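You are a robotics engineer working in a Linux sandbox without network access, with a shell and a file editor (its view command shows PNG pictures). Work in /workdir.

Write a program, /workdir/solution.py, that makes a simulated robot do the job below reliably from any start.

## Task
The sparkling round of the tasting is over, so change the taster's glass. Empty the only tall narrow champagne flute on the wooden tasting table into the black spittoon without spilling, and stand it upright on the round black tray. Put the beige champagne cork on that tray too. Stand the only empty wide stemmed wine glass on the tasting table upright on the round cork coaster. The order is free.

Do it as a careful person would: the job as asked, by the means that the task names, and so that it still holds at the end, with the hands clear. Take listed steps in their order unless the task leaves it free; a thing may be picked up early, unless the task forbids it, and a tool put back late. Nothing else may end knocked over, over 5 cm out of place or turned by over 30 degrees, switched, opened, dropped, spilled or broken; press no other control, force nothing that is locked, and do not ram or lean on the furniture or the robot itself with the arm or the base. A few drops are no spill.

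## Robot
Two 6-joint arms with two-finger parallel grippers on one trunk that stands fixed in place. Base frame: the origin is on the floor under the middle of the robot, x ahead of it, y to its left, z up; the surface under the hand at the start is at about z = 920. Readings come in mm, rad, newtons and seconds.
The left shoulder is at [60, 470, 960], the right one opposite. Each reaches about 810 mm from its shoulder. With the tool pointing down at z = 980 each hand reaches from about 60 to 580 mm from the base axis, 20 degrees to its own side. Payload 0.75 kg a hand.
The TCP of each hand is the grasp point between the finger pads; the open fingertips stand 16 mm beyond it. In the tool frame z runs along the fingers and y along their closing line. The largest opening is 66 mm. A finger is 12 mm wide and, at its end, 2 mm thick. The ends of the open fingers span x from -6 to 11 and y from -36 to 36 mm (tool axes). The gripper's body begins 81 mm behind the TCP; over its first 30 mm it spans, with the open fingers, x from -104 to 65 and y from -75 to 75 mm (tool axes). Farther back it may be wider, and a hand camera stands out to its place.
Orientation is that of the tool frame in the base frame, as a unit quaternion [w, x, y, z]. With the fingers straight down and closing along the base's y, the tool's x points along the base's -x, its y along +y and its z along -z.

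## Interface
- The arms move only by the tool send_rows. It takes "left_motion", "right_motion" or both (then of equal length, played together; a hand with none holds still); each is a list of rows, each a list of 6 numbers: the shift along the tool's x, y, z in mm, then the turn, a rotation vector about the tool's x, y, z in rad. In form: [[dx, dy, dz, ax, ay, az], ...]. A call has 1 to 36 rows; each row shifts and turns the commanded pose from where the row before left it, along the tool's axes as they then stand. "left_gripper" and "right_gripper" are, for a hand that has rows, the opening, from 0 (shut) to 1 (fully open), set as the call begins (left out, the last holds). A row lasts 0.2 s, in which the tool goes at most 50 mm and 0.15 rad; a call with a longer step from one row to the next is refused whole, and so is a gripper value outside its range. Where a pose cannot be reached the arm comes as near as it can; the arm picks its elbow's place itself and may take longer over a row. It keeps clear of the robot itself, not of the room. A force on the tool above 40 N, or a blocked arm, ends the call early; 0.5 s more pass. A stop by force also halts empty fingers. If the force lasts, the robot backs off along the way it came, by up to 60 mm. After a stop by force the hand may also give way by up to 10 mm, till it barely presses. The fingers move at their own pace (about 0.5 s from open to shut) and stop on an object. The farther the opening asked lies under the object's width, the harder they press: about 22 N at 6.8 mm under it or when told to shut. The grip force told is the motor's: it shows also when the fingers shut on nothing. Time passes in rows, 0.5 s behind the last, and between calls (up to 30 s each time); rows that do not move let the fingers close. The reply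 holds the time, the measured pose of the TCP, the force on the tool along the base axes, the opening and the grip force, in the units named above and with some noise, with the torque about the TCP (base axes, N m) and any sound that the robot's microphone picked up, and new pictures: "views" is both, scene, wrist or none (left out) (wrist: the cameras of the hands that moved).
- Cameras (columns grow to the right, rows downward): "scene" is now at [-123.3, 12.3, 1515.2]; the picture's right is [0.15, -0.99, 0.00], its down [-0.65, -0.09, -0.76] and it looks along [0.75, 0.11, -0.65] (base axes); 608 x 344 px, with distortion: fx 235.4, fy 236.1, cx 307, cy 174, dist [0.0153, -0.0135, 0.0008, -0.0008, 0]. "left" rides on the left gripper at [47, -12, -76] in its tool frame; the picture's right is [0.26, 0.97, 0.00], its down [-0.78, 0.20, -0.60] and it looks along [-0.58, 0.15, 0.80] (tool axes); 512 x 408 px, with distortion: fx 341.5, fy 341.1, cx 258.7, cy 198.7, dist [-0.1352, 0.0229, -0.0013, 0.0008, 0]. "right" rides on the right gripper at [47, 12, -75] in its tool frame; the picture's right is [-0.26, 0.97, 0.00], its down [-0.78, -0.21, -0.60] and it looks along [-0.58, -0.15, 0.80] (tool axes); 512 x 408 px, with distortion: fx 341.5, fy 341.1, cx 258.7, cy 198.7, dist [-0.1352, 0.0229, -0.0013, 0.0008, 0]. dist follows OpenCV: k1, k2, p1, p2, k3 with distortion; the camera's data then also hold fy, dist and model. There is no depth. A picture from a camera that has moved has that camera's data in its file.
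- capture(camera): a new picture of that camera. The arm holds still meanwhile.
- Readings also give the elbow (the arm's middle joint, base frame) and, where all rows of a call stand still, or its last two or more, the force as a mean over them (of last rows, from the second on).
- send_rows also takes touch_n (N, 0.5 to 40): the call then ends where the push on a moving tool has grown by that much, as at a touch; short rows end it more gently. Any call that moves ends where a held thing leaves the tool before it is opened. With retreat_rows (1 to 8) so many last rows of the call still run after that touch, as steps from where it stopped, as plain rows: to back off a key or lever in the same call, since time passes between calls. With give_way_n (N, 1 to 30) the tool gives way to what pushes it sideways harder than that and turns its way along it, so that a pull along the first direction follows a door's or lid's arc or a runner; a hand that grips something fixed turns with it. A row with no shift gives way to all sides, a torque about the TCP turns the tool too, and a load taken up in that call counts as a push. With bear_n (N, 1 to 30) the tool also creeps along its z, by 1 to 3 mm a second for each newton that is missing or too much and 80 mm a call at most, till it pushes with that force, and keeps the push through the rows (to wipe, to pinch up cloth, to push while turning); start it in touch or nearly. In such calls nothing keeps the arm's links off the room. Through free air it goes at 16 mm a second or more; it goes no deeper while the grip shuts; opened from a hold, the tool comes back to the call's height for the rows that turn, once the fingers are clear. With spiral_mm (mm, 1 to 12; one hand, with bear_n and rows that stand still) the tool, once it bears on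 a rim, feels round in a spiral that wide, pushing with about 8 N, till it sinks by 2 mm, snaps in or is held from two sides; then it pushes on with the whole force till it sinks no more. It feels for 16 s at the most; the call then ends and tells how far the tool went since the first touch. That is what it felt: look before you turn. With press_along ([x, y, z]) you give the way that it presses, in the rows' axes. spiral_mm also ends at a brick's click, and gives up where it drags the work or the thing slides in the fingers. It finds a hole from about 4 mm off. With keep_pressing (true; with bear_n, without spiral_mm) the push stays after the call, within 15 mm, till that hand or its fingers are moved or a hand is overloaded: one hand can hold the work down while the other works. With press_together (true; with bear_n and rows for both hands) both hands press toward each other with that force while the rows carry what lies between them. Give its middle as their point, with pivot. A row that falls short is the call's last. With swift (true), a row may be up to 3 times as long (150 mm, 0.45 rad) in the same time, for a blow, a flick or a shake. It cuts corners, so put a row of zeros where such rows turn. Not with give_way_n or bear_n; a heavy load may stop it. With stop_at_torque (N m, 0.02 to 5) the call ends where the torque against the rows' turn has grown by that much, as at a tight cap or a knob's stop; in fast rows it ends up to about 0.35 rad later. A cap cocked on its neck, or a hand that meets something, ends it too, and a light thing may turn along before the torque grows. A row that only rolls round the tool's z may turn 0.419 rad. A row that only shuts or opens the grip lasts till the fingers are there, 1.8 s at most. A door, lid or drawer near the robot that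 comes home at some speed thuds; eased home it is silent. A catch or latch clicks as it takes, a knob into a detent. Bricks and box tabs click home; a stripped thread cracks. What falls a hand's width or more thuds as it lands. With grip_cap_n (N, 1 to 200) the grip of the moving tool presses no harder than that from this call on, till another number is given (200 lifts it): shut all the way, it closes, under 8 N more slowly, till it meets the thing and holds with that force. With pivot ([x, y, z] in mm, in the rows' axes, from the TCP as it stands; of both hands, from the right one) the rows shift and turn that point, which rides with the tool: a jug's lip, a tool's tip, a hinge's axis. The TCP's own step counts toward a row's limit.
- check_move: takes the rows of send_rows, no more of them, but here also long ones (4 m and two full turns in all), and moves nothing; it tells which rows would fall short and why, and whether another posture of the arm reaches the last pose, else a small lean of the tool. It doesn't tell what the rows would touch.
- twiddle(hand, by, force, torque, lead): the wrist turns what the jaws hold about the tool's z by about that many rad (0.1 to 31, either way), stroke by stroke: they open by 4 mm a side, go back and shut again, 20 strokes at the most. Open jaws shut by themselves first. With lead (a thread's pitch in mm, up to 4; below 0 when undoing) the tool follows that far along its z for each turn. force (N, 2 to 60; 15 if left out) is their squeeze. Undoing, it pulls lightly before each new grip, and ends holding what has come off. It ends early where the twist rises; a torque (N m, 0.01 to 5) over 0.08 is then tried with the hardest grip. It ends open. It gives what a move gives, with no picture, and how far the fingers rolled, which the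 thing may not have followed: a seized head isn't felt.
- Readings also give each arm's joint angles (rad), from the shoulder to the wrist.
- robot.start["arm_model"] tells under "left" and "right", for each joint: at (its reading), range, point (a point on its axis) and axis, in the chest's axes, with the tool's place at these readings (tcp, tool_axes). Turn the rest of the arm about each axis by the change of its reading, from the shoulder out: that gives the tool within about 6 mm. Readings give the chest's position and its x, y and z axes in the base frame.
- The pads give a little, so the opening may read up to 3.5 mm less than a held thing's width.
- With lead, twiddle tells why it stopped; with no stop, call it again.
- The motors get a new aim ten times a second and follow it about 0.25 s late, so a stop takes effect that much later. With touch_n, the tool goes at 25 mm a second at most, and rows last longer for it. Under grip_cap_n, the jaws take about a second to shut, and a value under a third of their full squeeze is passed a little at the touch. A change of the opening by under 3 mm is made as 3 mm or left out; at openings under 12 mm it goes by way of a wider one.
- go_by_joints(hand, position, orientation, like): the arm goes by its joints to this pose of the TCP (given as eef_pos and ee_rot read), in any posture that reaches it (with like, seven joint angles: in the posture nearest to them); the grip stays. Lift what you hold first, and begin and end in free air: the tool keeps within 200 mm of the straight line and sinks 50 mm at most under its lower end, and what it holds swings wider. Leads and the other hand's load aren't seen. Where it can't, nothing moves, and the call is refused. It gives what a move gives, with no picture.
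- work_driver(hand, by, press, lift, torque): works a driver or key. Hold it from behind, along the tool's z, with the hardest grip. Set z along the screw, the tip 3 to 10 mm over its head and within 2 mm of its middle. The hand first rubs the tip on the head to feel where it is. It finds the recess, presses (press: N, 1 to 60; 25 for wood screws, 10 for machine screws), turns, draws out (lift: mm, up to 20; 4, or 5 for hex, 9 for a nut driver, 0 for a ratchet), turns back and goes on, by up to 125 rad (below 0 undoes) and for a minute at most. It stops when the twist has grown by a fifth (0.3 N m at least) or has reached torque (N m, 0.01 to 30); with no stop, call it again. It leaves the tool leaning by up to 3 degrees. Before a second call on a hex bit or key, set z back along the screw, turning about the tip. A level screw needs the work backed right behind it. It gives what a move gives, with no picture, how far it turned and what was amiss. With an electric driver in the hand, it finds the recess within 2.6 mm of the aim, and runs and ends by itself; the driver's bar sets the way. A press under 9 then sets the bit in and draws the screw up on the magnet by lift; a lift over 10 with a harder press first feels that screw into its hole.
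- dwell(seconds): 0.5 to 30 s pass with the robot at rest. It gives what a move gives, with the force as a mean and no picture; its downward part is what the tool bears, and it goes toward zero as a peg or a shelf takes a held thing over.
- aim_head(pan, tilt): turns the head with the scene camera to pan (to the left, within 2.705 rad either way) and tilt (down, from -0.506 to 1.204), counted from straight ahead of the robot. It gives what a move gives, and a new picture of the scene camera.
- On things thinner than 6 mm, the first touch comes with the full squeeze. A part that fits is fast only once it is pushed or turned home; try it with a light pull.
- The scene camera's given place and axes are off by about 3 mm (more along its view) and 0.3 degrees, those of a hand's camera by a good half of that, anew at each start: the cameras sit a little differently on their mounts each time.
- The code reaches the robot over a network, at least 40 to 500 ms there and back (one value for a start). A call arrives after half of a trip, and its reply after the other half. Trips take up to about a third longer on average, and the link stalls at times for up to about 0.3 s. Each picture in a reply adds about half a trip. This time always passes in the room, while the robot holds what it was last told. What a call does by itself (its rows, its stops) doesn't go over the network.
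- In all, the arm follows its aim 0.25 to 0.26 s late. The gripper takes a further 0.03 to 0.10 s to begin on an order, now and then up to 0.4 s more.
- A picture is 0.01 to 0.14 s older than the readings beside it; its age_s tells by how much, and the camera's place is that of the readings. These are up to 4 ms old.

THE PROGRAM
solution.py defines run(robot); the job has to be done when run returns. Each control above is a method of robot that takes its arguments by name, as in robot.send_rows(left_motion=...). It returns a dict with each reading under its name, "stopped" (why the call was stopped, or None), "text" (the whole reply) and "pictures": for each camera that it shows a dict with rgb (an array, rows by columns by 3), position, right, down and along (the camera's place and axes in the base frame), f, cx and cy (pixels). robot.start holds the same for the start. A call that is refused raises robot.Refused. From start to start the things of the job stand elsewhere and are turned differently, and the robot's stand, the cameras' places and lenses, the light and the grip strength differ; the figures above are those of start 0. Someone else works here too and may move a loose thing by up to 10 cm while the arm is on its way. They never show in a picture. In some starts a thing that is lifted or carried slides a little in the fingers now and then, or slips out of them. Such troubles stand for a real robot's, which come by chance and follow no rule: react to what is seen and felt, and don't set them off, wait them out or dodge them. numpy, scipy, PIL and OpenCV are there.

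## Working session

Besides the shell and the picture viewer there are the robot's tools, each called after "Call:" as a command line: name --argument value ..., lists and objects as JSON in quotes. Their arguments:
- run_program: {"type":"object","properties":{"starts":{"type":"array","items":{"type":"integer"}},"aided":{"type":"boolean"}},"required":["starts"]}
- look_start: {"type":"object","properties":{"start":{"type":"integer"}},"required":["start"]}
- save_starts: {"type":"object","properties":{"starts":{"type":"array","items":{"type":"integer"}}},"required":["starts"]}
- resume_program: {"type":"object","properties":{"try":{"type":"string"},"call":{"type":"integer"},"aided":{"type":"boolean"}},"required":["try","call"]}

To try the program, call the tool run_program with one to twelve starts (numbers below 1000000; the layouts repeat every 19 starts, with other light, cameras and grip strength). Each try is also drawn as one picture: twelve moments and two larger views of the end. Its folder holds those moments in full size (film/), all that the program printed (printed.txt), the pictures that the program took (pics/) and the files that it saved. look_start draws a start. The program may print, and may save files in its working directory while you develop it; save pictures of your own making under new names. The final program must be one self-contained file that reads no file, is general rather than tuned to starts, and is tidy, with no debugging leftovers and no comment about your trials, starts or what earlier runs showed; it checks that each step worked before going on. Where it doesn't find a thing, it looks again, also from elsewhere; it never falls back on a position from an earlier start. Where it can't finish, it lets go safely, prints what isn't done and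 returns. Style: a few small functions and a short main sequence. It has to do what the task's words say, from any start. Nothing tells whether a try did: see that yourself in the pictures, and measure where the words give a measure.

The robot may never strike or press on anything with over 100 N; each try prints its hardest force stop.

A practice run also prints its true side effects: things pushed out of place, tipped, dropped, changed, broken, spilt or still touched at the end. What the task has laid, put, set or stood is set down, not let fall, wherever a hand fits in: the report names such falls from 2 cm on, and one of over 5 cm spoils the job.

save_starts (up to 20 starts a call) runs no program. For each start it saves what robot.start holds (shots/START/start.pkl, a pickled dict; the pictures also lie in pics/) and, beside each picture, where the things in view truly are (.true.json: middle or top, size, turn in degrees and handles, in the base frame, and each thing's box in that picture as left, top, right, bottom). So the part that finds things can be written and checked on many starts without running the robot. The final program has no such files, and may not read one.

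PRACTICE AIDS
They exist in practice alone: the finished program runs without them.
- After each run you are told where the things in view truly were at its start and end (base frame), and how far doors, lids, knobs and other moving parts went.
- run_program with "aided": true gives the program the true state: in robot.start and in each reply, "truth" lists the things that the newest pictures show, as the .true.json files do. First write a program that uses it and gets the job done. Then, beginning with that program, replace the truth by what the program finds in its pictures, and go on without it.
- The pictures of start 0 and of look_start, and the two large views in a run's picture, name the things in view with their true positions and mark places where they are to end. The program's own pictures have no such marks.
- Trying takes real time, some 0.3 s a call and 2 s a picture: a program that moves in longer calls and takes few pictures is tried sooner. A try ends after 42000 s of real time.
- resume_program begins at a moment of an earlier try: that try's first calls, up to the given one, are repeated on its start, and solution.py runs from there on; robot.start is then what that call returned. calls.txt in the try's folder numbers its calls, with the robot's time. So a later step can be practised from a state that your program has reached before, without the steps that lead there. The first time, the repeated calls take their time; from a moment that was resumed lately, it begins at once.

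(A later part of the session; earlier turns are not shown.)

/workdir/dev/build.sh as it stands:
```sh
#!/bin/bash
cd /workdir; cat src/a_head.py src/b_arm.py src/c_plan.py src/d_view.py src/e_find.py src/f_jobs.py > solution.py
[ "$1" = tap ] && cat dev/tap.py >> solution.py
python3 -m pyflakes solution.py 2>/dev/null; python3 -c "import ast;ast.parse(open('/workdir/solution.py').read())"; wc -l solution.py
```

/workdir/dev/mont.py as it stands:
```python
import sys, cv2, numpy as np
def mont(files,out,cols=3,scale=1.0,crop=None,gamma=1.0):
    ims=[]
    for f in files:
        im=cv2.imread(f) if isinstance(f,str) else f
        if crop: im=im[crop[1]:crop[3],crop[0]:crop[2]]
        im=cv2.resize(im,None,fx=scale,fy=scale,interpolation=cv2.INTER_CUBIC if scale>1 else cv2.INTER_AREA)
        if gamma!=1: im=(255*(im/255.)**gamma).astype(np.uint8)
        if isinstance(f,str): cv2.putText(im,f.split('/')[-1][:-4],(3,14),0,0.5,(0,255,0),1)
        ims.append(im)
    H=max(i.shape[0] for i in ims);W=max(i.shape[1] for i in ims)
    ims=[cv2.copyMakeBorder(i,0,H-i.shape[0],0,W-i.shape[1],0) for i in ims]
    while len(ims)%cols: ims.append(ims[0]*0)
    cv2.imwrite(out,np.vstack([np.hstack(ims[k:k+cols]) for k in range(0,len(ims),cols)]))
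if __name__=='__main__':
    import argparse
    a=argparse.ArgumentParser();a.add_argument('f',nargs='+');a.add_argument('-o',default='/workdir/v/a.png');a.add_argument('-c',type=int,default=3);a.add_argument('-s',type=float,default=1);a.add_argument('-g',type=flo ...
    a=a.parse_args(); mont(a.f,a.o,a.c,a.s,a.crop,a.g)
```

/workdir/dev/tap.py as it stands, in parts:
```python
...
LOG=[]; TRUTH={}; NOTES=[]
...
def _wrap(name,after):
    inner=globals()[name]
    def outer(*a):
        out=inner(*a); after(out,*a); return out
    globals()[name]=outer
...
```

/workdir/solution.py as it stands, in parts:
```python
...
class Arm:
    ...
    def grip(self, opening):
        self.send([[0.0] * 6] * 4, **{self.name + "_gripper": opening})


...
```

Call:
run_program --starts '[210,211,212,213,214,215]'

```text
start 210: the program ran to its end; ended at 746 s after 253 calls; force stops 0; side effects: none; picture: runs/027_start210/film.png
truly, at the start (base frame, mm): champagne flute middle [395.0, 118.0, 1028.0], turned -114.0 degrees; spittoon middle [612.0, 205.0, 1003.0], turned 174.0 degrees; round tray middle [560.0, -107.0, 932.0], turned -9.0 degrees; champagne cork middle [305.0, 75.0, 944.0], turned -68.0 degrees; white wine glass middle [459.0, 271.0, 1026.0], turned -1.0 degrees; coaster middle [349.0, 230.0, 923.0], turned -90.0 degrees; jar lid middle [582.0, 489.0, 981.0], turned -94.0 degrees; jar lid middle [579.0, 411.0, 981.0], turned -87.0 degrees; jar lid middle [585.0, 567.0, 981.0], turned -92.0 degrees; aroma jar middle [582.0, 489.0, 952.0], turned -94.0 degrees; aroma jar middle [579.0, 411.0, 952.0], turned -87.0 degrees; jar lid middle [581.0, 333.0, 981.0], turned -96.0 degrees; aroma jar middle [585.0, 567.0, 952.0], turned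 -92.0 degrees; dark chocolate middle [578.0, -379.0, 933.0], turned -157.0 degrees; jar lid middle [583.0, 645.0, 981.0], turned -101.0 degrees; aroma jar middle [581.0, 333.0, 952.0], turned -96.0 degrees
truly, at the end (base frame, mm): champagne flute middle [562.0, -80.0, 1032.0], turned -110.0 degrees; spittoon middle [612.0, 205.0, 1003.0], turned 174.0 degrees; round tray middle [560.0, -107.0, 932.0], turned -9.0 degrees; champagne cork middle [490.0, -147.0, 948.0], turned -96.0 degrees; white wine glass middle [353.0, 224.0, 1032.0], turned -24.0 degrees; coaster middle [349.0, 230.0, 923.0], turned -90.0 degrees; jar lid middle [582.0, 489.0, 981.0], turned -94.0 degrees; jar lid middle [579.0, 411.0, 981.0], turned -87.0 degrees; jar lid middle [585.0, 567.0, 981.0], turned -92.0 degrees; jar lid middle [581.0, 333.0, 981.0], turned -96.0 degrees; aroma jar middle [582.0, 489.0, 952.0], turned -94.0 degrees; aroma jar middle [579.0, 411.0, 952.0], turned -87.0 degrees; jar lid middle [583.0, 645.0, 981.0], turned -101.0 degrees; aroma jar middle [585.0, 567.0, 952.0], turned -92.0 degrees; dark chocolate middle [578.0, -379.0, 933.0], turned -157.0 degrees; aroma jar middle [581.0, 333.0, 952.0], turned -96.0 degrees
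truly, parts that move: right table drawer slides from 0 (shut) to 340 (open) mm: 0 at the start, 0 to 0 on the way, 0 at the end; left table drawer slides from 0 (shut) to 340 (open) mm: 0 at the start, 0 to 0 on the way, 0 at the end
Not done: nothing - not found: nothing

start 211: the program ran to its end; ended at 733 s after 258 calls; force stops 0; side effects: none; picture: runs/027_start211/film.png
truly, at the start (base frame, mm): champagne flute middle [433.0, 197.0, 1028.0], turned -79.0 degrees; spittoon middle [635.0, 204.0, 1003.0], turned 22.0 degrees; round tray middle [403.0, -58.0, 932.0], turned 2.0 degrees; champagne cork middle [306.0, 169.0, 944.0], turned 172.0 degrees; white wine glass middle [424.0, 407.0, 1026.0], turned -33.0 degrees; coaster middle [287.0, 273.0, 923.0], turned -160.0 degrees; jar lid middle [560.0, 433.0, 981.0], turned -87.0 degrees; jar lid middle [564.0, 511.0, 981.0], turned -94.0 degrees; jar lid middle [562.0, 355.0, 981.0], turned -96.0 degrees; aroma jar middle [560.0, 433.0, 952.0], turned -87.0 degrees; jar lid middle [566.0, 589.0, 981.0], turned -92.0 degrees; aroma jar middle [564.0, 511.0, 952.0], turned -94.0 degrees; aroma jar middle [562.0, 355.0, 952.0], turned -96.0 degrees; aroma jar middle [566.0, 589.0, 952.0], turned -92.0 degrees; dark chocolate middle [559.0, -357.0, 933.0], turned -157.0 degrees; jar lid middle [564.0, 667.0, 981.0], turned -101.0 degrees
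truly, at the end (base frame, mm): champagne flute middle [379.0, -65.0, 1032.0], turned -79.0 degrees; spittoon middle [635.0, 204.0, 1003.0], turned 22.0 degrees; round tray middle [403.0, -58.0, 932.0], turned 2.0 degrees; champagne cork middle [404.0, 14.0, 948.0], turned 156.0 degrees; white wine glass middle [292.0, 274.0, 1032.0], turned -79.0 degrees; coaster middle [288.0, 272.0, 923.0], turned -160.0 degrees; jar lid middle [560.0, 433.0, 981.0], turned -87.0 degrees; jar lid middle [564.0, 511.0, 981.0], turned -94.0 degrees; jar lid middle [562.0, 355.0, 981.0], turned -96.0 degrees; jar lid middle [566.0, 589.0, 981.0], turned -92.0 degrees; aroma jar middle [560.0, 433.0, 952.0], turned -87.0 degrees; aroma jar middle [564.0, 511.0, 952.0], turned -94.0 degrees; aroma jar middle [562.0, 355.0, 952.0], turned -96.0 degrees; aroma jar middle [566.0, 589.0, 952.0], turned -92.0 degrees; dark chocolate middle [559.0, -357.0, 933.0], turned -157.0 degrees; jar lid middle [564.0, 667.0, 981.0], turned -101.0 degrees
truly, parts that move: right table drawer slides from 0 (shut) to 340 (open) mm: 0 at the start, 0 to 0 on the way, 0 at the end; left table drawer slides from 0 (shut) to 340 (open) mm: 0 at the start, 0 to 0 on the way, 0 at the end
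Not done: nothing - not found: nothing

start 212: the program ran to its end; ended at 674 s after 248 calls; force stops 0; side effects: none; picture: runs/027_start212/film.png
truly, at the start (base frame, mm): champagne flute middle [337.0, 57.0, 1028.0], turned -59.0 degrees; spittoon middle [505.0, 25.0, 1003.0], turned 87.0 degrees; round tray middle [496.0, -255.0, 932.0], turned 91.0 degrees; champagne cork middle [361.0, -44.0, 944.0], turned -69.0 degrees; white wine glass middle [425.0, 258.0, 1026.0], turned -173.0 degrees; coaster middle [290.0, 190.0, 923.0], turned 61.0 degrees; jar lid middle [564.0, 498.0, 981.0], turned -101.0 degrees; jar lid middle [566.0, 420.0, 981.0], turned -92.0 degrees; aroma jar middle [564.0, 498.0, 952.0], turned -101.0 degrees; jar lid middle [564.0, 342.0, 981.0], turned -94.0 degrees; aroma jar middle [566.0, 420.0, 952.0], turned -92.0 degrees; dark chocolate middle [559.0, -526.0, 933.0], turned -157.0 degrees; dark chocolate middle [571.0, -496.0, 933.0], turned 109.0 degrees; aroma jar middle [564.0, 342.0, 952.0], turned -94.0 degrees; small dish middle [580.0, -517.0, 930.0], turned -90.0 degrees; dark chocolate middle [589.0, -538.0, 933.0], turned -66.0 degrees
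truly, at the end (base frame, mm): champagne flute middle [471.0, -271.0, 1033.0], turned -62.0 degrees; spittoon middle [505.0, 25.0, 1003.0], turned 87.0 degrees; round tray middle [496.0, -255.0, 932.0], turned 91.0 degrees; champagne cork middle [515.0, -217.0, 948.0], turned -86.0 degrees; white wine glass middle [291.0, 187.0, 1032.0], turned 159.0 degrees; coaster middle [291.0, 189.0, 923.0], turned 61.0 degrees; jar lid middle [564.0, 498.0, 981.0], turned -101.0 degrees; jar lid middle [566.0, 420.0, 981.0], turned -92.0 degrees; jar lid middle [564.0, 342.0, 981.0], turned -94.0 degrees; aroma jar middle [564.0, 498.0, 952.0], turned -101.0 degrees; aroma jar middle [566.0, 420.0, 952.0], turned -92.0 degrees; dark chocolate middle [559.0, -526.0, 933.0], turned -157.0 degrees; dark chocolate middle [571.0, -496.0, 933.0], turned 109.0 degrees; aroma jar middle [564.0, 342.0, 952.0], turned -94.0 degrees; jar lid middle [560.0, 264.0, 981.0], turned -87.0 degrees; small dish middle [580.0, -517.0, 930.0], turned -90.0 degrees
truly, parts that move: right table drawer slides from 0 (shut) to 340 (open) mm: 0 at the start, 0 to 0 on the way, 0 at the end; left table drawer slides from 0 (shut) to 340 (open) mm: 0 at the start, 0 to 0 on the way, 0 at the end
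Not done: nothing - not found: nothing

start 213: the program ran to its end; ended at 747 s after 254 calls; force stops 0; side effects: none; picture: runs/027_start213/film.png
truly, at the start (base frame, mm): champagne flute middle [368.0, 220.0, 1028.0], turned -20.0 degrees; spittoon middle [687.0, 243.0, 1003.0], turned -88.0 degrees; round tray middle [515.0, -79.0, 932.0], turned -167.0 degrees; champagne cork middle [296.0, 41.0, 944.0], turned 164.0 degrees; white wine glass middle [495.0, 214.0, 1026.0], turned -99.0 degrees; coaster middle [292.0, 384.0, 923.0], turned 135.0 degrees; jar lid middle [560.0, 440.0, 981.0], turned -87.0 degrees; jar lid middle [564.0, 518.0, 981.0], turned -94.0 degrees; jar lid middle [562.0, 362.0, 981.0], turned -96.0 degrees; aroma jar middle [560.0, 440.0, 952.0], turned -87.0 degrees; aroma jar middle [564.0, 518.0, 952.0], turned -94.0 degrees; jar lid middle [566.0, 596.0, 981.0], turned -92.0 degrees; aroma jar middle [562.0, 362.0, 952.0], turned -96.0 degrees; tumbler middle [570.0, -580.0, 966.0], turned -90.0 degrees; aroma jar middle [566.0, 596.0, 952.0], turned -92.0 degrees; dark chocolate middle [559.0, -350.0, 933.0], turned -157.0 degrees
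truly, at the end (base frame, mm): champagne flute middle [545.0, -50.0, 1032.0], turned -58.0 degrees; spittoon middle [687.0, 243.0, 1003.0], turned -88.0 degrees; round tray middle [515.0, -79.0, 932.0], turned -167.0 degrees; champagne cork middle [446.0, -118.0, 948.0], turned 139.0 degrees; white wine glass middle [292.0, 380.0, 1032.0], turned -42.0 degrees; coaster middle [292.0, 384.0, 923.0], turned 135.0 degrees; jar lid middle [560.0, 440.0, 981.0], turned -87.0 degrees; jar lid middle [564.0, 518.0, 981.0], turned -94.0 degrees; jar lid middle [562.0, 362.0, 981.0], turned -96.0 degrees; jar lid middle [566.0, 596.0, 981.0], turned -92.0 degrees; aroma jar middle [560.0, 440.0, 952.0], turned -87.0 degrees; aroma jar middle [564.0, 518.0, 952.0], turned -94.0 degrees; tumbler middle [570.0, -580.0, 966.0], turned -90.0 degrees; aroma jar middle [562.0, 362.0, 952.0], turned -96.0 degrees; dark chocolate middle [559.0, -350.0, 933.0], turned -157.0 degrees; aroma jar middle [566.0, 596.0, 952.0], turned -92.0 degrees
truly, parts that move: left table drawer slides from 0 (shut) to 340 (open) mm: 0 at the start, 0 to 0 on the way, 0 at the end; right table drawer slides from 0 (shut) to 340 (open) mm: 0 at the start, 0 to 0 on the way, 0 at the end
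Not done: nothing - not found: nothing

start 214: the program ran to its end; ended at 694 s after 252 calls; force stops 0; side effects: none; picture: runs/027_start214/film.png
truly, at the start (base frame, mm): champagne flute middle [418.0, 26.0, 1028.0], turned -110.0 degrees; spittoon middle [586.0, 116.0, 1003.0], turned -14.0 degrees; round tray middle [473.0, -188.0, 932.0], turned -90.0 degrees; champagne cork middle [292.0, 34.0, 944.0], turned 84.0 degrees; white wine glass middle [430.0, 283.0, 1026.0], turned 106.0 degrees; coaster middle [358.0, 146.0, 923.0], turned -88.0 degrees; jar lid middle [566.0, 489.0, 981.0], turned -92.0 degrees; jar lid middle [564.0, 411.0, 981.0], turned -94.0 degrees; jar lid middle [564.0, 567.0, 981.0], turned -101.0 degrees; aroma jar middle [566.0, 489.0, 952.0], turned -92.0 degrees; jar lid middle [560.0, 333.0, 981.0], turned -87.0 degrees; aroma jar middle [564.0, 411.0, 952.0], turned -94.0 degrees; dark chocolate middle [559.0, -457.0, 933.0], turned -157.0 degrees; aroma jar middle [564.0, 567.0, 952.0], turned -101.0 degrees; dark chocolate middle [571.0, -427.0, 933.0], turned 109.0 degrees; aroma jar middle [560.0, 333.0, 952.0], turned -87.0 degrees
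truly, at the end (base frame, mm): champagne flute middle [454.0, -128.0, 1033.0], turned -130.0 degrees; spittoon middle [586.0, 116.0, 1003.0], turned -14.0 degrees; round tray middle [473.0, -188.0, 932.0], turned -90.0 degrees; champagne cork middle [503.0, -184.0, 948.0], turned 45.0 degrees; white wine glass middle [365.0, 149.0, 1032.0], turned 82.0 degrees; coaster middle [358.0, 146.0, 923.0], turned -88.0 degrees; jar lid middle [566.0, 489.0, 981.0], turned -92.0 degrees; jar lid middle [564.0, 411.0, 981.0], turned -94.0 degrees; jar lid middle [564.0, 567.0, 981.0], turned -101.0 degrees; jar lid middle [560.0, 333.0, 981.0], turned -87.0 degrees; dark chocolate middle [559.0, -457.0, 933.0], turned -157.0 degrees; aroma jar middle [566.0, 489.0, 952.0], turned -92.0 degrees; aroma jar middle [564.0, 411.0, 952.0], turned -94.0 degrees; dark chocolate middle [571.0, -427.0, 933.0], turned 109.0 degrees; dark chocolate middle [589.0, -469.0, 933.0], turned -66.0 degrees; aroma jar middle [564.0, 567.0, 952.0], turned -101.0 degrees
truly, parts that move: right table drawer slides from 0 (shut) to 340 (open) mm: 0 at the start, 0 to 0 on the way, 0 at the end; left table drawer slides from 0 (shut) to 340 (open) mm: 0 at the start, 0 to 0 on the way, 0 at the end
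Not done: nothing - not found: nothing

start 215: the program ran to its end; ended at 680 s after 246 calls; force stops 0; side effects: none; picture: runs/027_start215/film.png
truly, at the start (base frame, mm): champagne flute middle [420.0, -55.0, 1028.0], turned -1.0 degrees; spittoon middle [565.0, -109.0, 1003.0], turned -96.0 degrees; round tray middle [439.0, -360.0, 932.0], turned -90.0 degrees; champagne cork middle [260.0, -244.0, 944.0], turned -96.0 degrees; white wine glass middle [373.0, 140.0, 1026.0], turned -77.0 degrees; coaster middle [297.0, -116.0, 923.0], turned 174.0 degrees; jar lid middle [531.0, 395.0, 981.0], turned -101.0 degrees; aroma jar middle [531.0, 395.0, 952.0], turned -101.0 degrees; jar lid middle [533.0, 317.0, 981.0], turned -92.0 degrees; aroma jar middle [533.0, 317.0, 952.0], turned -92.0 degrees; dark chocolate middle [538.0, -599.0, 933.0], turned 109.0 degrees; dark chocolate middle [526.0, -629.0, 933.0], turned -157.0 degrees; small dish middle [547.0, -620.0, 930.0], turned -90.0 degrees; jar lid middle [531.0, 239.0, 981.0], turned -94.0 degrees; dark chocolate middle [568.0, -611.0, 933.0], turned 23.0 degrees; dark chocolate middle [556.0, -641.0, 933.0], turned -66.0 degrees
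truly, at the end (base frame, mm): champagne flute middle [425.0, -379.0, 1032.0], turned -12.0 degrees; spittoon middle [565.0, -109.0, 1003.0], turned -96.0 degrees; round tray middle [439.0, -360.0, 932.0], turned -90.0 degrees; champagne cork middle [403.0, -294.0, 948.0], turned -164.0 degrees; white wine glass middle [296.0, -113.0, 1032.0], turned -115.0 degrees; coaster middle [297.0, -116.0, 923.0], turned 174.0 degrees; jar lid middle [531.0, 395.0, 981.0], turned -101.0 degrees; jar lid middle [533.0, 317.0, 981.0], turned -92.0 degrees; aroma jar middle [531.0, 395.0, 952.0], turned -101.0 degrees; aroma jar middle [533.0, 317.0, 952.0], turned -92.0 degrees; dark chocolate middle [538.0, -599.0, 933.0], turned 109.0 degrees; jar lid middle [531.0, 239.0, 981.0], turned -94.0 degrees; dark chocolate middle [526.0, -629.0, 933.0], turned -157.0 degrees; small dish middle [547.0, -620.0, 930.0], turned -90.0 degrees; dark chocolate middle [568.0, -611.0, 933.0], turned 23.0 degrees; dark chocolate middle [556.0, -641.0, 933.0], turned -66.0 degrees
truly, parts that move: right table drawer slides from 0 (shut) to 340 (open) mm: 0 at the start, 0 to 0 on the way, 0 at the end; left table drawer slides from 0 (shut) to 340 (open) mm: 0 at the start, 0 to 0 on the way, 0 at the end
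Not done: nothing - not found: nothing
```

```bash
cd /workdir; cat > dev/emptied.py <<'E'
import sys,glob,os; sys.path.insert(0,'/workdir/dev')
from mont import mont
import cv2
ims=[]
for run in [r for p in sys.argv[1:] for r in sorted(glob.glob(f'/workdir/runs/{p}*'))]:
    P=sorted(glob.glob(run+'/pics/*.png')); sc=['scene' in p for p in P]
    k=[i for i in range(3,len(P)-3) if sc[i] and sc[i+3] and not sc[i+1] and not sc[i+2] and P[i+1].split('_')[-1]!=P[i+2].split('_')[-1]]
    for f in ([P[k[0]-2],P[k[0]+1]] if k else [P[-1]]*2):
        im=cv2.imread(f); cv2.putText(im,os.path.basename(run)[4:]+' '+os.path.basename(f)[:-4],(5,30),0,0.9,(0,255,0),2); ims.append(im)
mont(ims,'/workdir/v/a.png',6,0.55,gamma=0.8)
E
python3 dev/emptied.py 027
```

```text
(no output)
```

View /workdir/v/a.png

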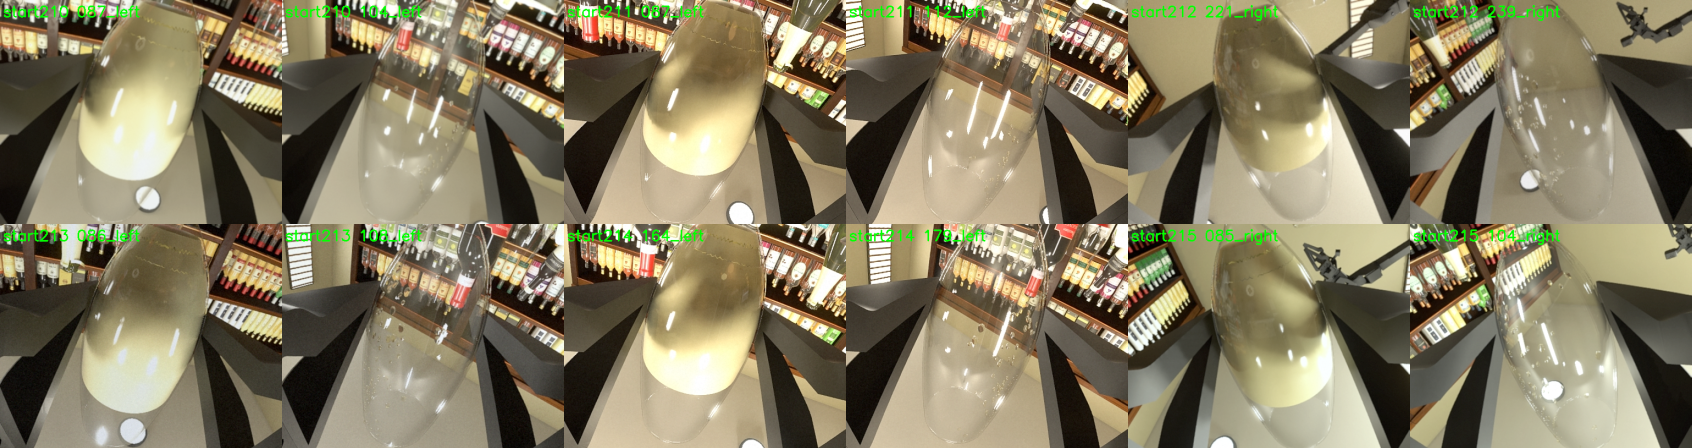

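Call:
run_program --starts '[216,217,218,219,220,221]'

```text
start 216: the program ran to its end; ended at 789 s after 251 calls; force stops 0; side effects: none; picture: runs/028_start216/film.png
truly, at the start (base frame, mm): champagne flute middle [432.0, 103.0, 1028.0], turned 38.0 degrees; spittoon middle [598.0, 128.0, 1003.0], turned 89.0 degrees; round tray middle [527.0, -141.0, 932.0], turned 171.0 degrees; champagne cork middle [307.0, 26.0, 944.0], turned 118.0 degrees; white wine glass middle [431.0, 289.0, 1026.0], turned 82.0 degrees; coaster middle [305.0, 226.0, 923.0], turned -4.0 degrees; jar lid middle [564.0, 441.0, 981.0], turned -94.0 degrees; jar lid middle [566.0, 519.0, 981.0], turned -92.0 degrees; jar lid middle [560.0, 363.0, 981.0], turned -87.0 degrees; aroma jar middle [564.0, 441.0, 952.0], turned -94.0 degrees; jar lid middle [564.0, 597.0, 981.0], turned -101.0 degrees; aroma jar middle [566.0, 519.0, 952.0], turned -92.0 degrees; dark chocolate middle [559.0, -427.0, 933.0], turned -157.0 degrees; aroma jar middle [560.0, 363.0, 952.0], turned -87.0 degrees; dark chocolate middle [571.0, -397.0, 933.0], turned 109.0 degrees; aroma jar middle [564.0, 597.0, 952.0], turned -101.0 degrees
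truly, at the end (base frame, mm): champagne flute middle [526.0, -109.0, 1032.0], turned 24.0 degrees; spittoon middle [598.0, 128.0, 1003.0], turned 89.0 degrees; round tray middle [527.0, -141.0, 932.0], turned 171.0 degrees; champagne cork middle [492.0, -205.0, 948.0], turned 97.0 degrees; white wine glass middle [308.0, 227.0, 1032.0], turned 70.0 degrees; coaster middle [306.0, 226.0, 923.0], turned -5.0 degrees; jar lid middle [564.0, 441.0, 981.0], turned -94.0 degrees; jar lid middle [566.0, 519.0, 981.0], turned -92.0 degrees; jar lid middle [560.0, 363.0, 981.0], turned -87.0 degrees; jar lid middle [564.0, 597.0, 981.0], turned -101.0 degrees; aroma jar middle [564.0, 441.0, 952.0], turned -94.0 degrees; aroma jar middle [566.0, 519.0, 952.0], turned -92.0 degrees; dark chocolate middle [559.0, -427.0, 933.0], turned -157.0 degrees; aroma jar middle [560.0, 363.0, 952.0], turned -87.0 degrees; jar lid middle [562.0, 285.0, 981.0], turned -96.0 degrees; aroma jar middle [564.0, 597.0, 952.0], turned -101.0 degrees
truly, parts that move: right table drawer slides from 0 (shut) to 340 (open) mm: 0 at the start, 0 to 0 on the way, 0 at the end; left table drawer slides from 0 (shut) to 340 (open) mm: 0 at the start, 0 to 0 on the way, 0 at the end
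Not done: nothing - not found: nothing

start 217: the program ran to its end; ended at 677 s after 246 calls; force stops 0; side effects: none; picture: runs/028_start217/film.png
truly, at the start (base frame, mm): champagne flute middle [286.0, 46.0, 1028.0], turned 171.0 degrees; spittoon middle [561.0, 76.0, 1003.0], turned 79.0 degrees; round tray middle [505.0, -191.0, 932.0], turned 93.0 degrees; champagne cork middle [260.0, -105.0, 944.0], turned 5.0 degrees; white wine glass middle [408.0, 395.0, 1026.0], turned 58.0 degrees; coaster middle [397.0, 162.0, 923.0], turned -164.0 degrees; jar lid middle [564.0, 431.0, 981.0], turned -94.0 degrees; jar lid middle [566.0, 509.0, 981.0], turned -92.0 degrees; jar lid middle [560.0, 353.0, 981.0], turned -87.0 degrees; jar lid middle [564.0, 587.0, 981.0], turned -101.0 degrees; aroma jar middle [564.0, 431.0, 952.0], turned -94.0 degrees; aroma jar middle [566.0, 509.0, 952.0], turned -92.0 degrees; dark chocolate middle [559.0, -437.0, 933.0], turned -157.0 degrees; aroma jar middle [560.0, 353.0, 952.0], turned -87.0 degrees; dark chocolate middle [571.0, -407.0, 933.0], turned 109.0 degrees; aroma jar middle [564.0, 587.0, 952.0], turned -101.0 degrees
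truly, at the end (base frame, mm): champagne flute middle [449.0, -221.0, 1033.0], turned 166.0 degrees; spittoon middle [561.0, 76.0, 1003.0], turned 79.0 degrees; round tray middle [505.0, -191.0, 932.0], turned 93.0 degrees; champagne cork middle [545.0, -189.0, 948.0], turned -10.0 degrees; white wine glass middle [403.0, 166.0, 1032.0], turned 28.0 degrees; coaster middle [398.0, 162.0, 923.0], turned -164.0 degrees; jar lid middle [564.0, 431.0, 981.0], turned -94.0 degrees; jar lid middle [566.0, 509.0, 981.0], turned -92.0 degrees; jar lid middle [560.0, 353.0, 981.0], turned -87.0 degrees; jar lid middle [564.0, 587.0, 981.0], turned -101.0 degrees; aroma jar middle [564.0, 431.0, 952.0], turned -94.0 degrees; aroma jar middle [566.0, 509.0, 952.0], turned -92.0 degrees; dark chocolate middle [559.0, -437.0, 933.0], turned -157.0 degrees; aroma jar middle [560.0, 353.0, 952.0], turned -87.0 degrees; dark chocolate middle [571.0, -407.0, 933.0], turned 109.0 degrees; aroma jar middle [564.0, 587.0, 952.0], turned -101.0 degrees
truly, parts that move: right table drawer slides from 0 (shut) to 340 (open) mm: 0 at the start, 0 to 0 on the way, 0 at the end; left table drawer slides from 0 (shut) to 340 (open) mm: 0 at the start, 0 to 0 on the way, 0 at the end
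Not done: nothing - not found: nothing

start 218: the program ran to its end; ended at 702 s after 261 calls; force stops 0; side effects: none; picture: runs/028_start218/film.png
truly, at the start (base frame, mm): champagne flute middle [412.0, -190.0, 1028.0], turned 5.0 degrees; spittoon middle [579.0, -156.0, 1003.0], turned -173.0 degrees; round tray middle [536.0, -426.0, 932.0], turned -167.0 degrees; champagne cork middle [255.0, -464.0, 944.0], turned -24.0 degrees; white wine glass middle [448.0, 68.0, 1026.0], turned 26.0 degrees; coaster middle [300.0, -123.0, 923.0], turned -4.0 degrees; jar lid middle [564.0, 276.0, 981.0], turned -101.0 degrees; aroma jar middle [564.0, 276.0, 952.0], turned -101.0 degrees; jar lid middle [566.0, 198.0, 981.0], turned -92.0 degrees; right table drawer middle [464.0, -628.0, 799.0], slid to 0.0 (shut 0.0, open 340.0); dark chocolate middle [571.0, -718.0, 933.0], turned 109.0 degrees; aroma jar middle [566.0, 198.0, 952.0], turned -92.0 degrees; dark chocolate middle [559.0, -748.0, 933.0], turned -157.0 degrees
truly, at the end (base frame, mm): champagne flute middle [520.0, -448.0, 1032.0], turned -30.0 degrees; spittoon middle [579.0, -156.0, 1003.0], turned -173.0 degrees; round tray middle [536.0, -426.0, 932.0], turned -167.0 degrees; champagne cork middle [467.0, -382.0, 948.0], turned 19.0 degrees; white wine glass middle [307.0, -124.0, 1032.0], turned -6.0 degrees; coaster middle [300.0, -124.0, 923.0], turned -4.0 degrees; jar lid middle [564.0, 276.0, 981.0], turned -101.0 degrees; aroma jar middle [564.0, 276.0, 952.0], turned -101.0 degrees; jar lid middle [566.0, 198.0, 981.0], turned -92.0 degrees; dark chocolate middle [571.0, -718.0, 933.0], turned 109.0 degrees
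truly, parts that move: right table drawer slides from 0 (shut) to 340 (open) mm: 0 at the start, 0 to 0 on the way, 0 at the end; left table drawer slides from 0 (shut) to 340 (open) mm: 0 at the start, 0 to 0 on the way, 0 at the end
Not done: nothing - not found: nothing

start 219: the program ran to its end; ended at 685 s after 256 calls; force stops 0; side effects: none; picture: runs/028_start219/film.png
truly, at the start (base frame, mm): champagne flute middle [336.0, 131.0, 1028.0], turned 61.0 degrees; spittoon middle [641.0, 234.0, 1003.0], turned 170.0 degrees; round tray middle [473.0, -85.0, 932.0], turned -90.0 degrees; champagne cork middle [418.0, 94.0, 944.0], turned -168.0 degrees; white wine glass middle [363.0, 390.0, 1026.0], turned -104.0 degrees; coaster middle [408.0, 262.0, 923.0], turned 76.0 degrees; jar lid middle [560.0, 436.0, 981.0], turned -87.0 degrees; jar lid middle [564.0, 514.0, 981.0], turned -94.0 degrees; jar lid middle [562.0, 358.0, 981.0], turned -96.0 degrees; aroma jar middle [560.0, 436.0, 952.0], turned -87.0 degrees; jar lid middle [566.0, 592.0, 981.0], turned -92.0 degrees; aroma jar middle [564.0, 514.0, 952.0], turned -94.0 degrees; aroma jar middle [562.0, 358.0, 952.0], turned -96.0 degrees; tumbler middle [570.0, -580.0, 966.0], turned -90.0 degrees; aroma jar middle [566.0, 592.0, 952.0], turned -92.0 degrees; dark chocolate middle [559.0, -354.0, 933.0], turned -157.0 degrees
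truly, at the end (base frame, mm): champagne flute middle [453.0, -95.0, 1032.0], turned 50.0 degrees; spittoon middle [641.0, 234.0, 1003.0], turned 170.0 degrees; round tray middle [473.0, -85.0, 932.0], turned -90.0 degrees; champagne cork middle [473.0, -15.0, 948.0], turned -177.0 degrees; white wine glass middle [417.0, 266.0, 1032.0], turned -123.0 degrees; coaster middle [408.0, 262.0, 923.0], turned 75.0 degrees; jar lid middle [560.0, 436.0, 981.0], turned -87.0 degrees; jar lid middle [564.0, 514.0, 981.0], turned -94.0 degrees; jar lid middle [562.0, 358.0, 981.0], turned -96.0 degrees; jar lid middle [566.0, 592.0, 981.0], turned -92.0 degrees; aroma jar middle [560.0, 436.0, 952.0], turned -87.0 degrees; aroma jar middle [564.0, 514.0, 952.0], turned -94.0 degrees; tumbler middle [570.0, -580.0, 966.0], turned -90.0 degrees; aroma jar middle [562.0, 358.0, 952.0], turned -96.0 degrees; aroma jar middle [566.0, 592.0, 952.0], turned -92.0 degrees; jar lid middle [564.0, 670.0, 981.0], turned -101.0 degrees
truly, parts that move: left table drawer slides from 0 (shut) to 340 (open) mm: 0 at the start, 0 to 0 on the way, 0 at the end; right table drawer slides from 0 (shut) to 340 (open) mm: 0 at the start, 0 to 0 on the way, 0 at the end
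Not done: nothing - not found: nothing

start 220: the program ran to its end; ended at 733 s after 255 calls; force stops 0; side effects: none; picture: runs/028_start220/film.png
truly, at the start (base frame, mm): champagne flute middle [283.0, 82.0, 1028.0], turned -75.0 degrees; spittoon middle [458.0, 73.0, 1003.0], turned 12.0 degrees; round tray middle [506.0, -173.0, 932.0], turned 92.0 degrees; champagne cork middle [282.0, -11.0, 944.0], turned -53.0 degrees; white wine glass middle [384.0, 343.0, 1026.0], turned -150.0 degrees; coaster middle [281.0, 206.0, 923.0], turned 98.0 degrees; jar lid middle [566.0, 484.0, 981.0], turned -92.0 degrees; jar lid middle [564.0, 406.0, 981.0], turned -94.0 degrees; jar lid middle [564.0, 562.0, 981.0], turned -101.0 degrees; aroma jar middle [566.0, 484.0, 952.0], turned -92.0 degrees; jar lid middle [560.0, 328.0, 981.0], turned -87.0 degrees; dark chocolate middle [559.0, -462.0, 933.0], turned -157.0 degrees; aroma jar middle [564.0, 406.0, 952.0], turned -94.0 degrees; aroma jar middle [564.0, 562.0, 952.0], turned -101.0 degrees; dark chocolate middle [571.0, -432.0, 933.0], turned 109.0 degrees; aroma jar middle [560.0, 328.0, 952.0], turned -87.0 degrees
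truly, at the end (base frame, mm): champagne flute middle [533.0, -113.0, 1032.0], turned -79.0 degrees; spittoon middle [458.0, 73.0, 1003.0], turned 12.0 degrees; round tray middle [508.0, -172.0, 932.0], turned 92.0 degrees; champagne cork middle [484.0, -207.0, 948.0], turned -78.0 degrees; white wine glass middle [286.0, 202.0, 1032.0], turned -173.0 degrees; coaster middle [282.0, 205.0, 923.0], turned 98.0 degrees; jar lid middle [566.0, 484.0, 981.0], turned -92.0 degrees; jar lid middle [564.0, 406.0, 981.0], turned -94.0 degrees; jar lid middle [564.0, 562.0, 981.0], turned -101.0 degrees; jar lid middle [560.0, 328.0, 981.0], turned -87.0 degrees; aroma jar middle [566.0, 484.0, 952.0], turned -92.0 degrees; aroma jar middle [564.0, 406.0, 952.0], turned -94.0 degrees; dark chocolate middle [559.0, -462.0, 933.0], turned -157.0 degrees; aroma jar middle [564.0, 562.0, 952.0], turned -101.0 degrees; dark chocolate middle [571.0, -432.0, 933.0], turned 109.0 degrees; aroma jar middle [560.0, 328.0, 952.0], turned -87.0 degrees
truly, parts that move: right table drawer slides from 0 (shut) to 340 (open) mm: 0 at the start, 0 to 0 on the way, 0 at the end; left table drawer slides from 0 (shut) to 340 (open) mm: 0 at the start, 0 to 0 on the way, 0 at the end
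Not done: nothing - not found: nothing

start 221: the program ran to its end; ended at 732 s after 254 calls; force stops 0; side effects: none; picture: runs/028_start221/film.png
truly, at the start (base frame, mm): champagne flute middle [430.0, 105.0, 1028.0], turned 59.0 degrees; spittoon middle [598.0, 156.0, 1003.0], turned 85.0 degrees; round tray middle [496.0, -116.0, 932.0], turned 176.0 degrees; champagne cork middle [282.0, 56.0, 944.0], turned 122.0 degrees; white wine glass middle [412.0, 386.0, 1026.0], turned 132.0 degrees; coaster middle [309.0, 214.0, 923.0], turned 171.0 degrees; jar lid middle [564.0, 485.0, 981.0], turned -94.0 degrees; jar lid middle [560.0, 407.0, 981.0], turned -87.0 degrees; jar lid middle [566.0, 563.0, 981.0], turned -92.0 degrees; aroma jar middle [564.0, 485.0, 952.0], turned -94.0 degrees; aroma jar middle [560.0, 407.0, 952.0], turned -87.0 degrees; jar lid middle [562.0, 329.0, 981.0], turned -96.0 degrees; aroma jar middle [566.0, 563.0, 952.0], turned -92.0 degrees; dark chocolate middle [559.0, -383.0, 933.0], turned -157.0 degrees; jar lid middle [564.0, 641.0, 981.0], turned -101.0 degrees; aroma jar middle [562.0, 329.0, 952.0], turned -96.0 degrees
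truly, at the end (base frame, mm): champagne flute middle [551.0, -54.0, 1032.0], turned 44.0 degrees; spittoon middle [598.0, 156.0, 1003.0], turned 85.0 degrees; round tray middle [496.0, -116.0, 932.0], turned 176.0 degrees; champagne cork middle [486.0, -118.0, 948.0], turned 93.0 degrees; white wine glass middle [313.0, 212.0, 1032.0], turned 97.0 degrees; coaster middle [310.0, 213.0, 923.0], turned 171.0 degrees; jar lid middle [564.0, 485.0, 981.0], turned -94.0 degrees; jar lid middle [560.0, 407.0, 981.0], turned -87.0 degrees; jar lid middle [566.0, 563.0, 981.0], turned -92.0 degrees; jar lid middle [562.0, 329.0, 981.0], turned -96.0 degrees; aroma jar middle [564.0, 485.0, 952.0], turned -94.0 degrees; aroma jar middle [560.0, 407.0, 952.0], turned -87.0 degrees; jar lid middle [564.0, 641.0, 981.0], turned -101.0 degrees; aroma jar middle [566.0, 563.0, 952.0], turned -92.0 degrees; dark chocolate middle [559.0, -383.0, 933.0], turned -157.0 degrees; aroma jar middle [562.0, 329.0, 952.0], turned -96.0 degrees
truly, parts that move: right table drawer slides from 0 (shut) to 340 (open) mm: 0 at the start, 0 to 0 on the way, 0 at the end; left table drawer slides from 0 (shut) to 340 (open) mm: 0 at the start, 0 to 0 on the way, 0 at the end
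Not done: nothing - not found: nothing
```

```bash
cd /workdir; python3 dev/emptied.py 028; awk 'length>120 {print FILENAME": "FNR": "$0}' src/*.py; dev/build.sh tap; cat >> solution.py <<'E'
def _pl(out,way,world,start): 
    if sys._getframe(2).f_code.co_name=='carry' and out[0]>1: print('  PLAN',len(LOG),way.name,round(out[0],2),np.linalg.inv(way.grip)[:3,3],np.degrees(np.arcsin(-way.grip[2,2])).round())
_wrap('plan_place',_pl); _wrap('plan_pour',_pl)
E
```

```text
src/d_view.py: 57:             _, y, z = np.moveaxis(self.mount[:3, 3] + rays * (x - self.mount[0, 3]) / rays[..., :1].clip(max=-1e-3), -1, 0)
1080 solution.py
```

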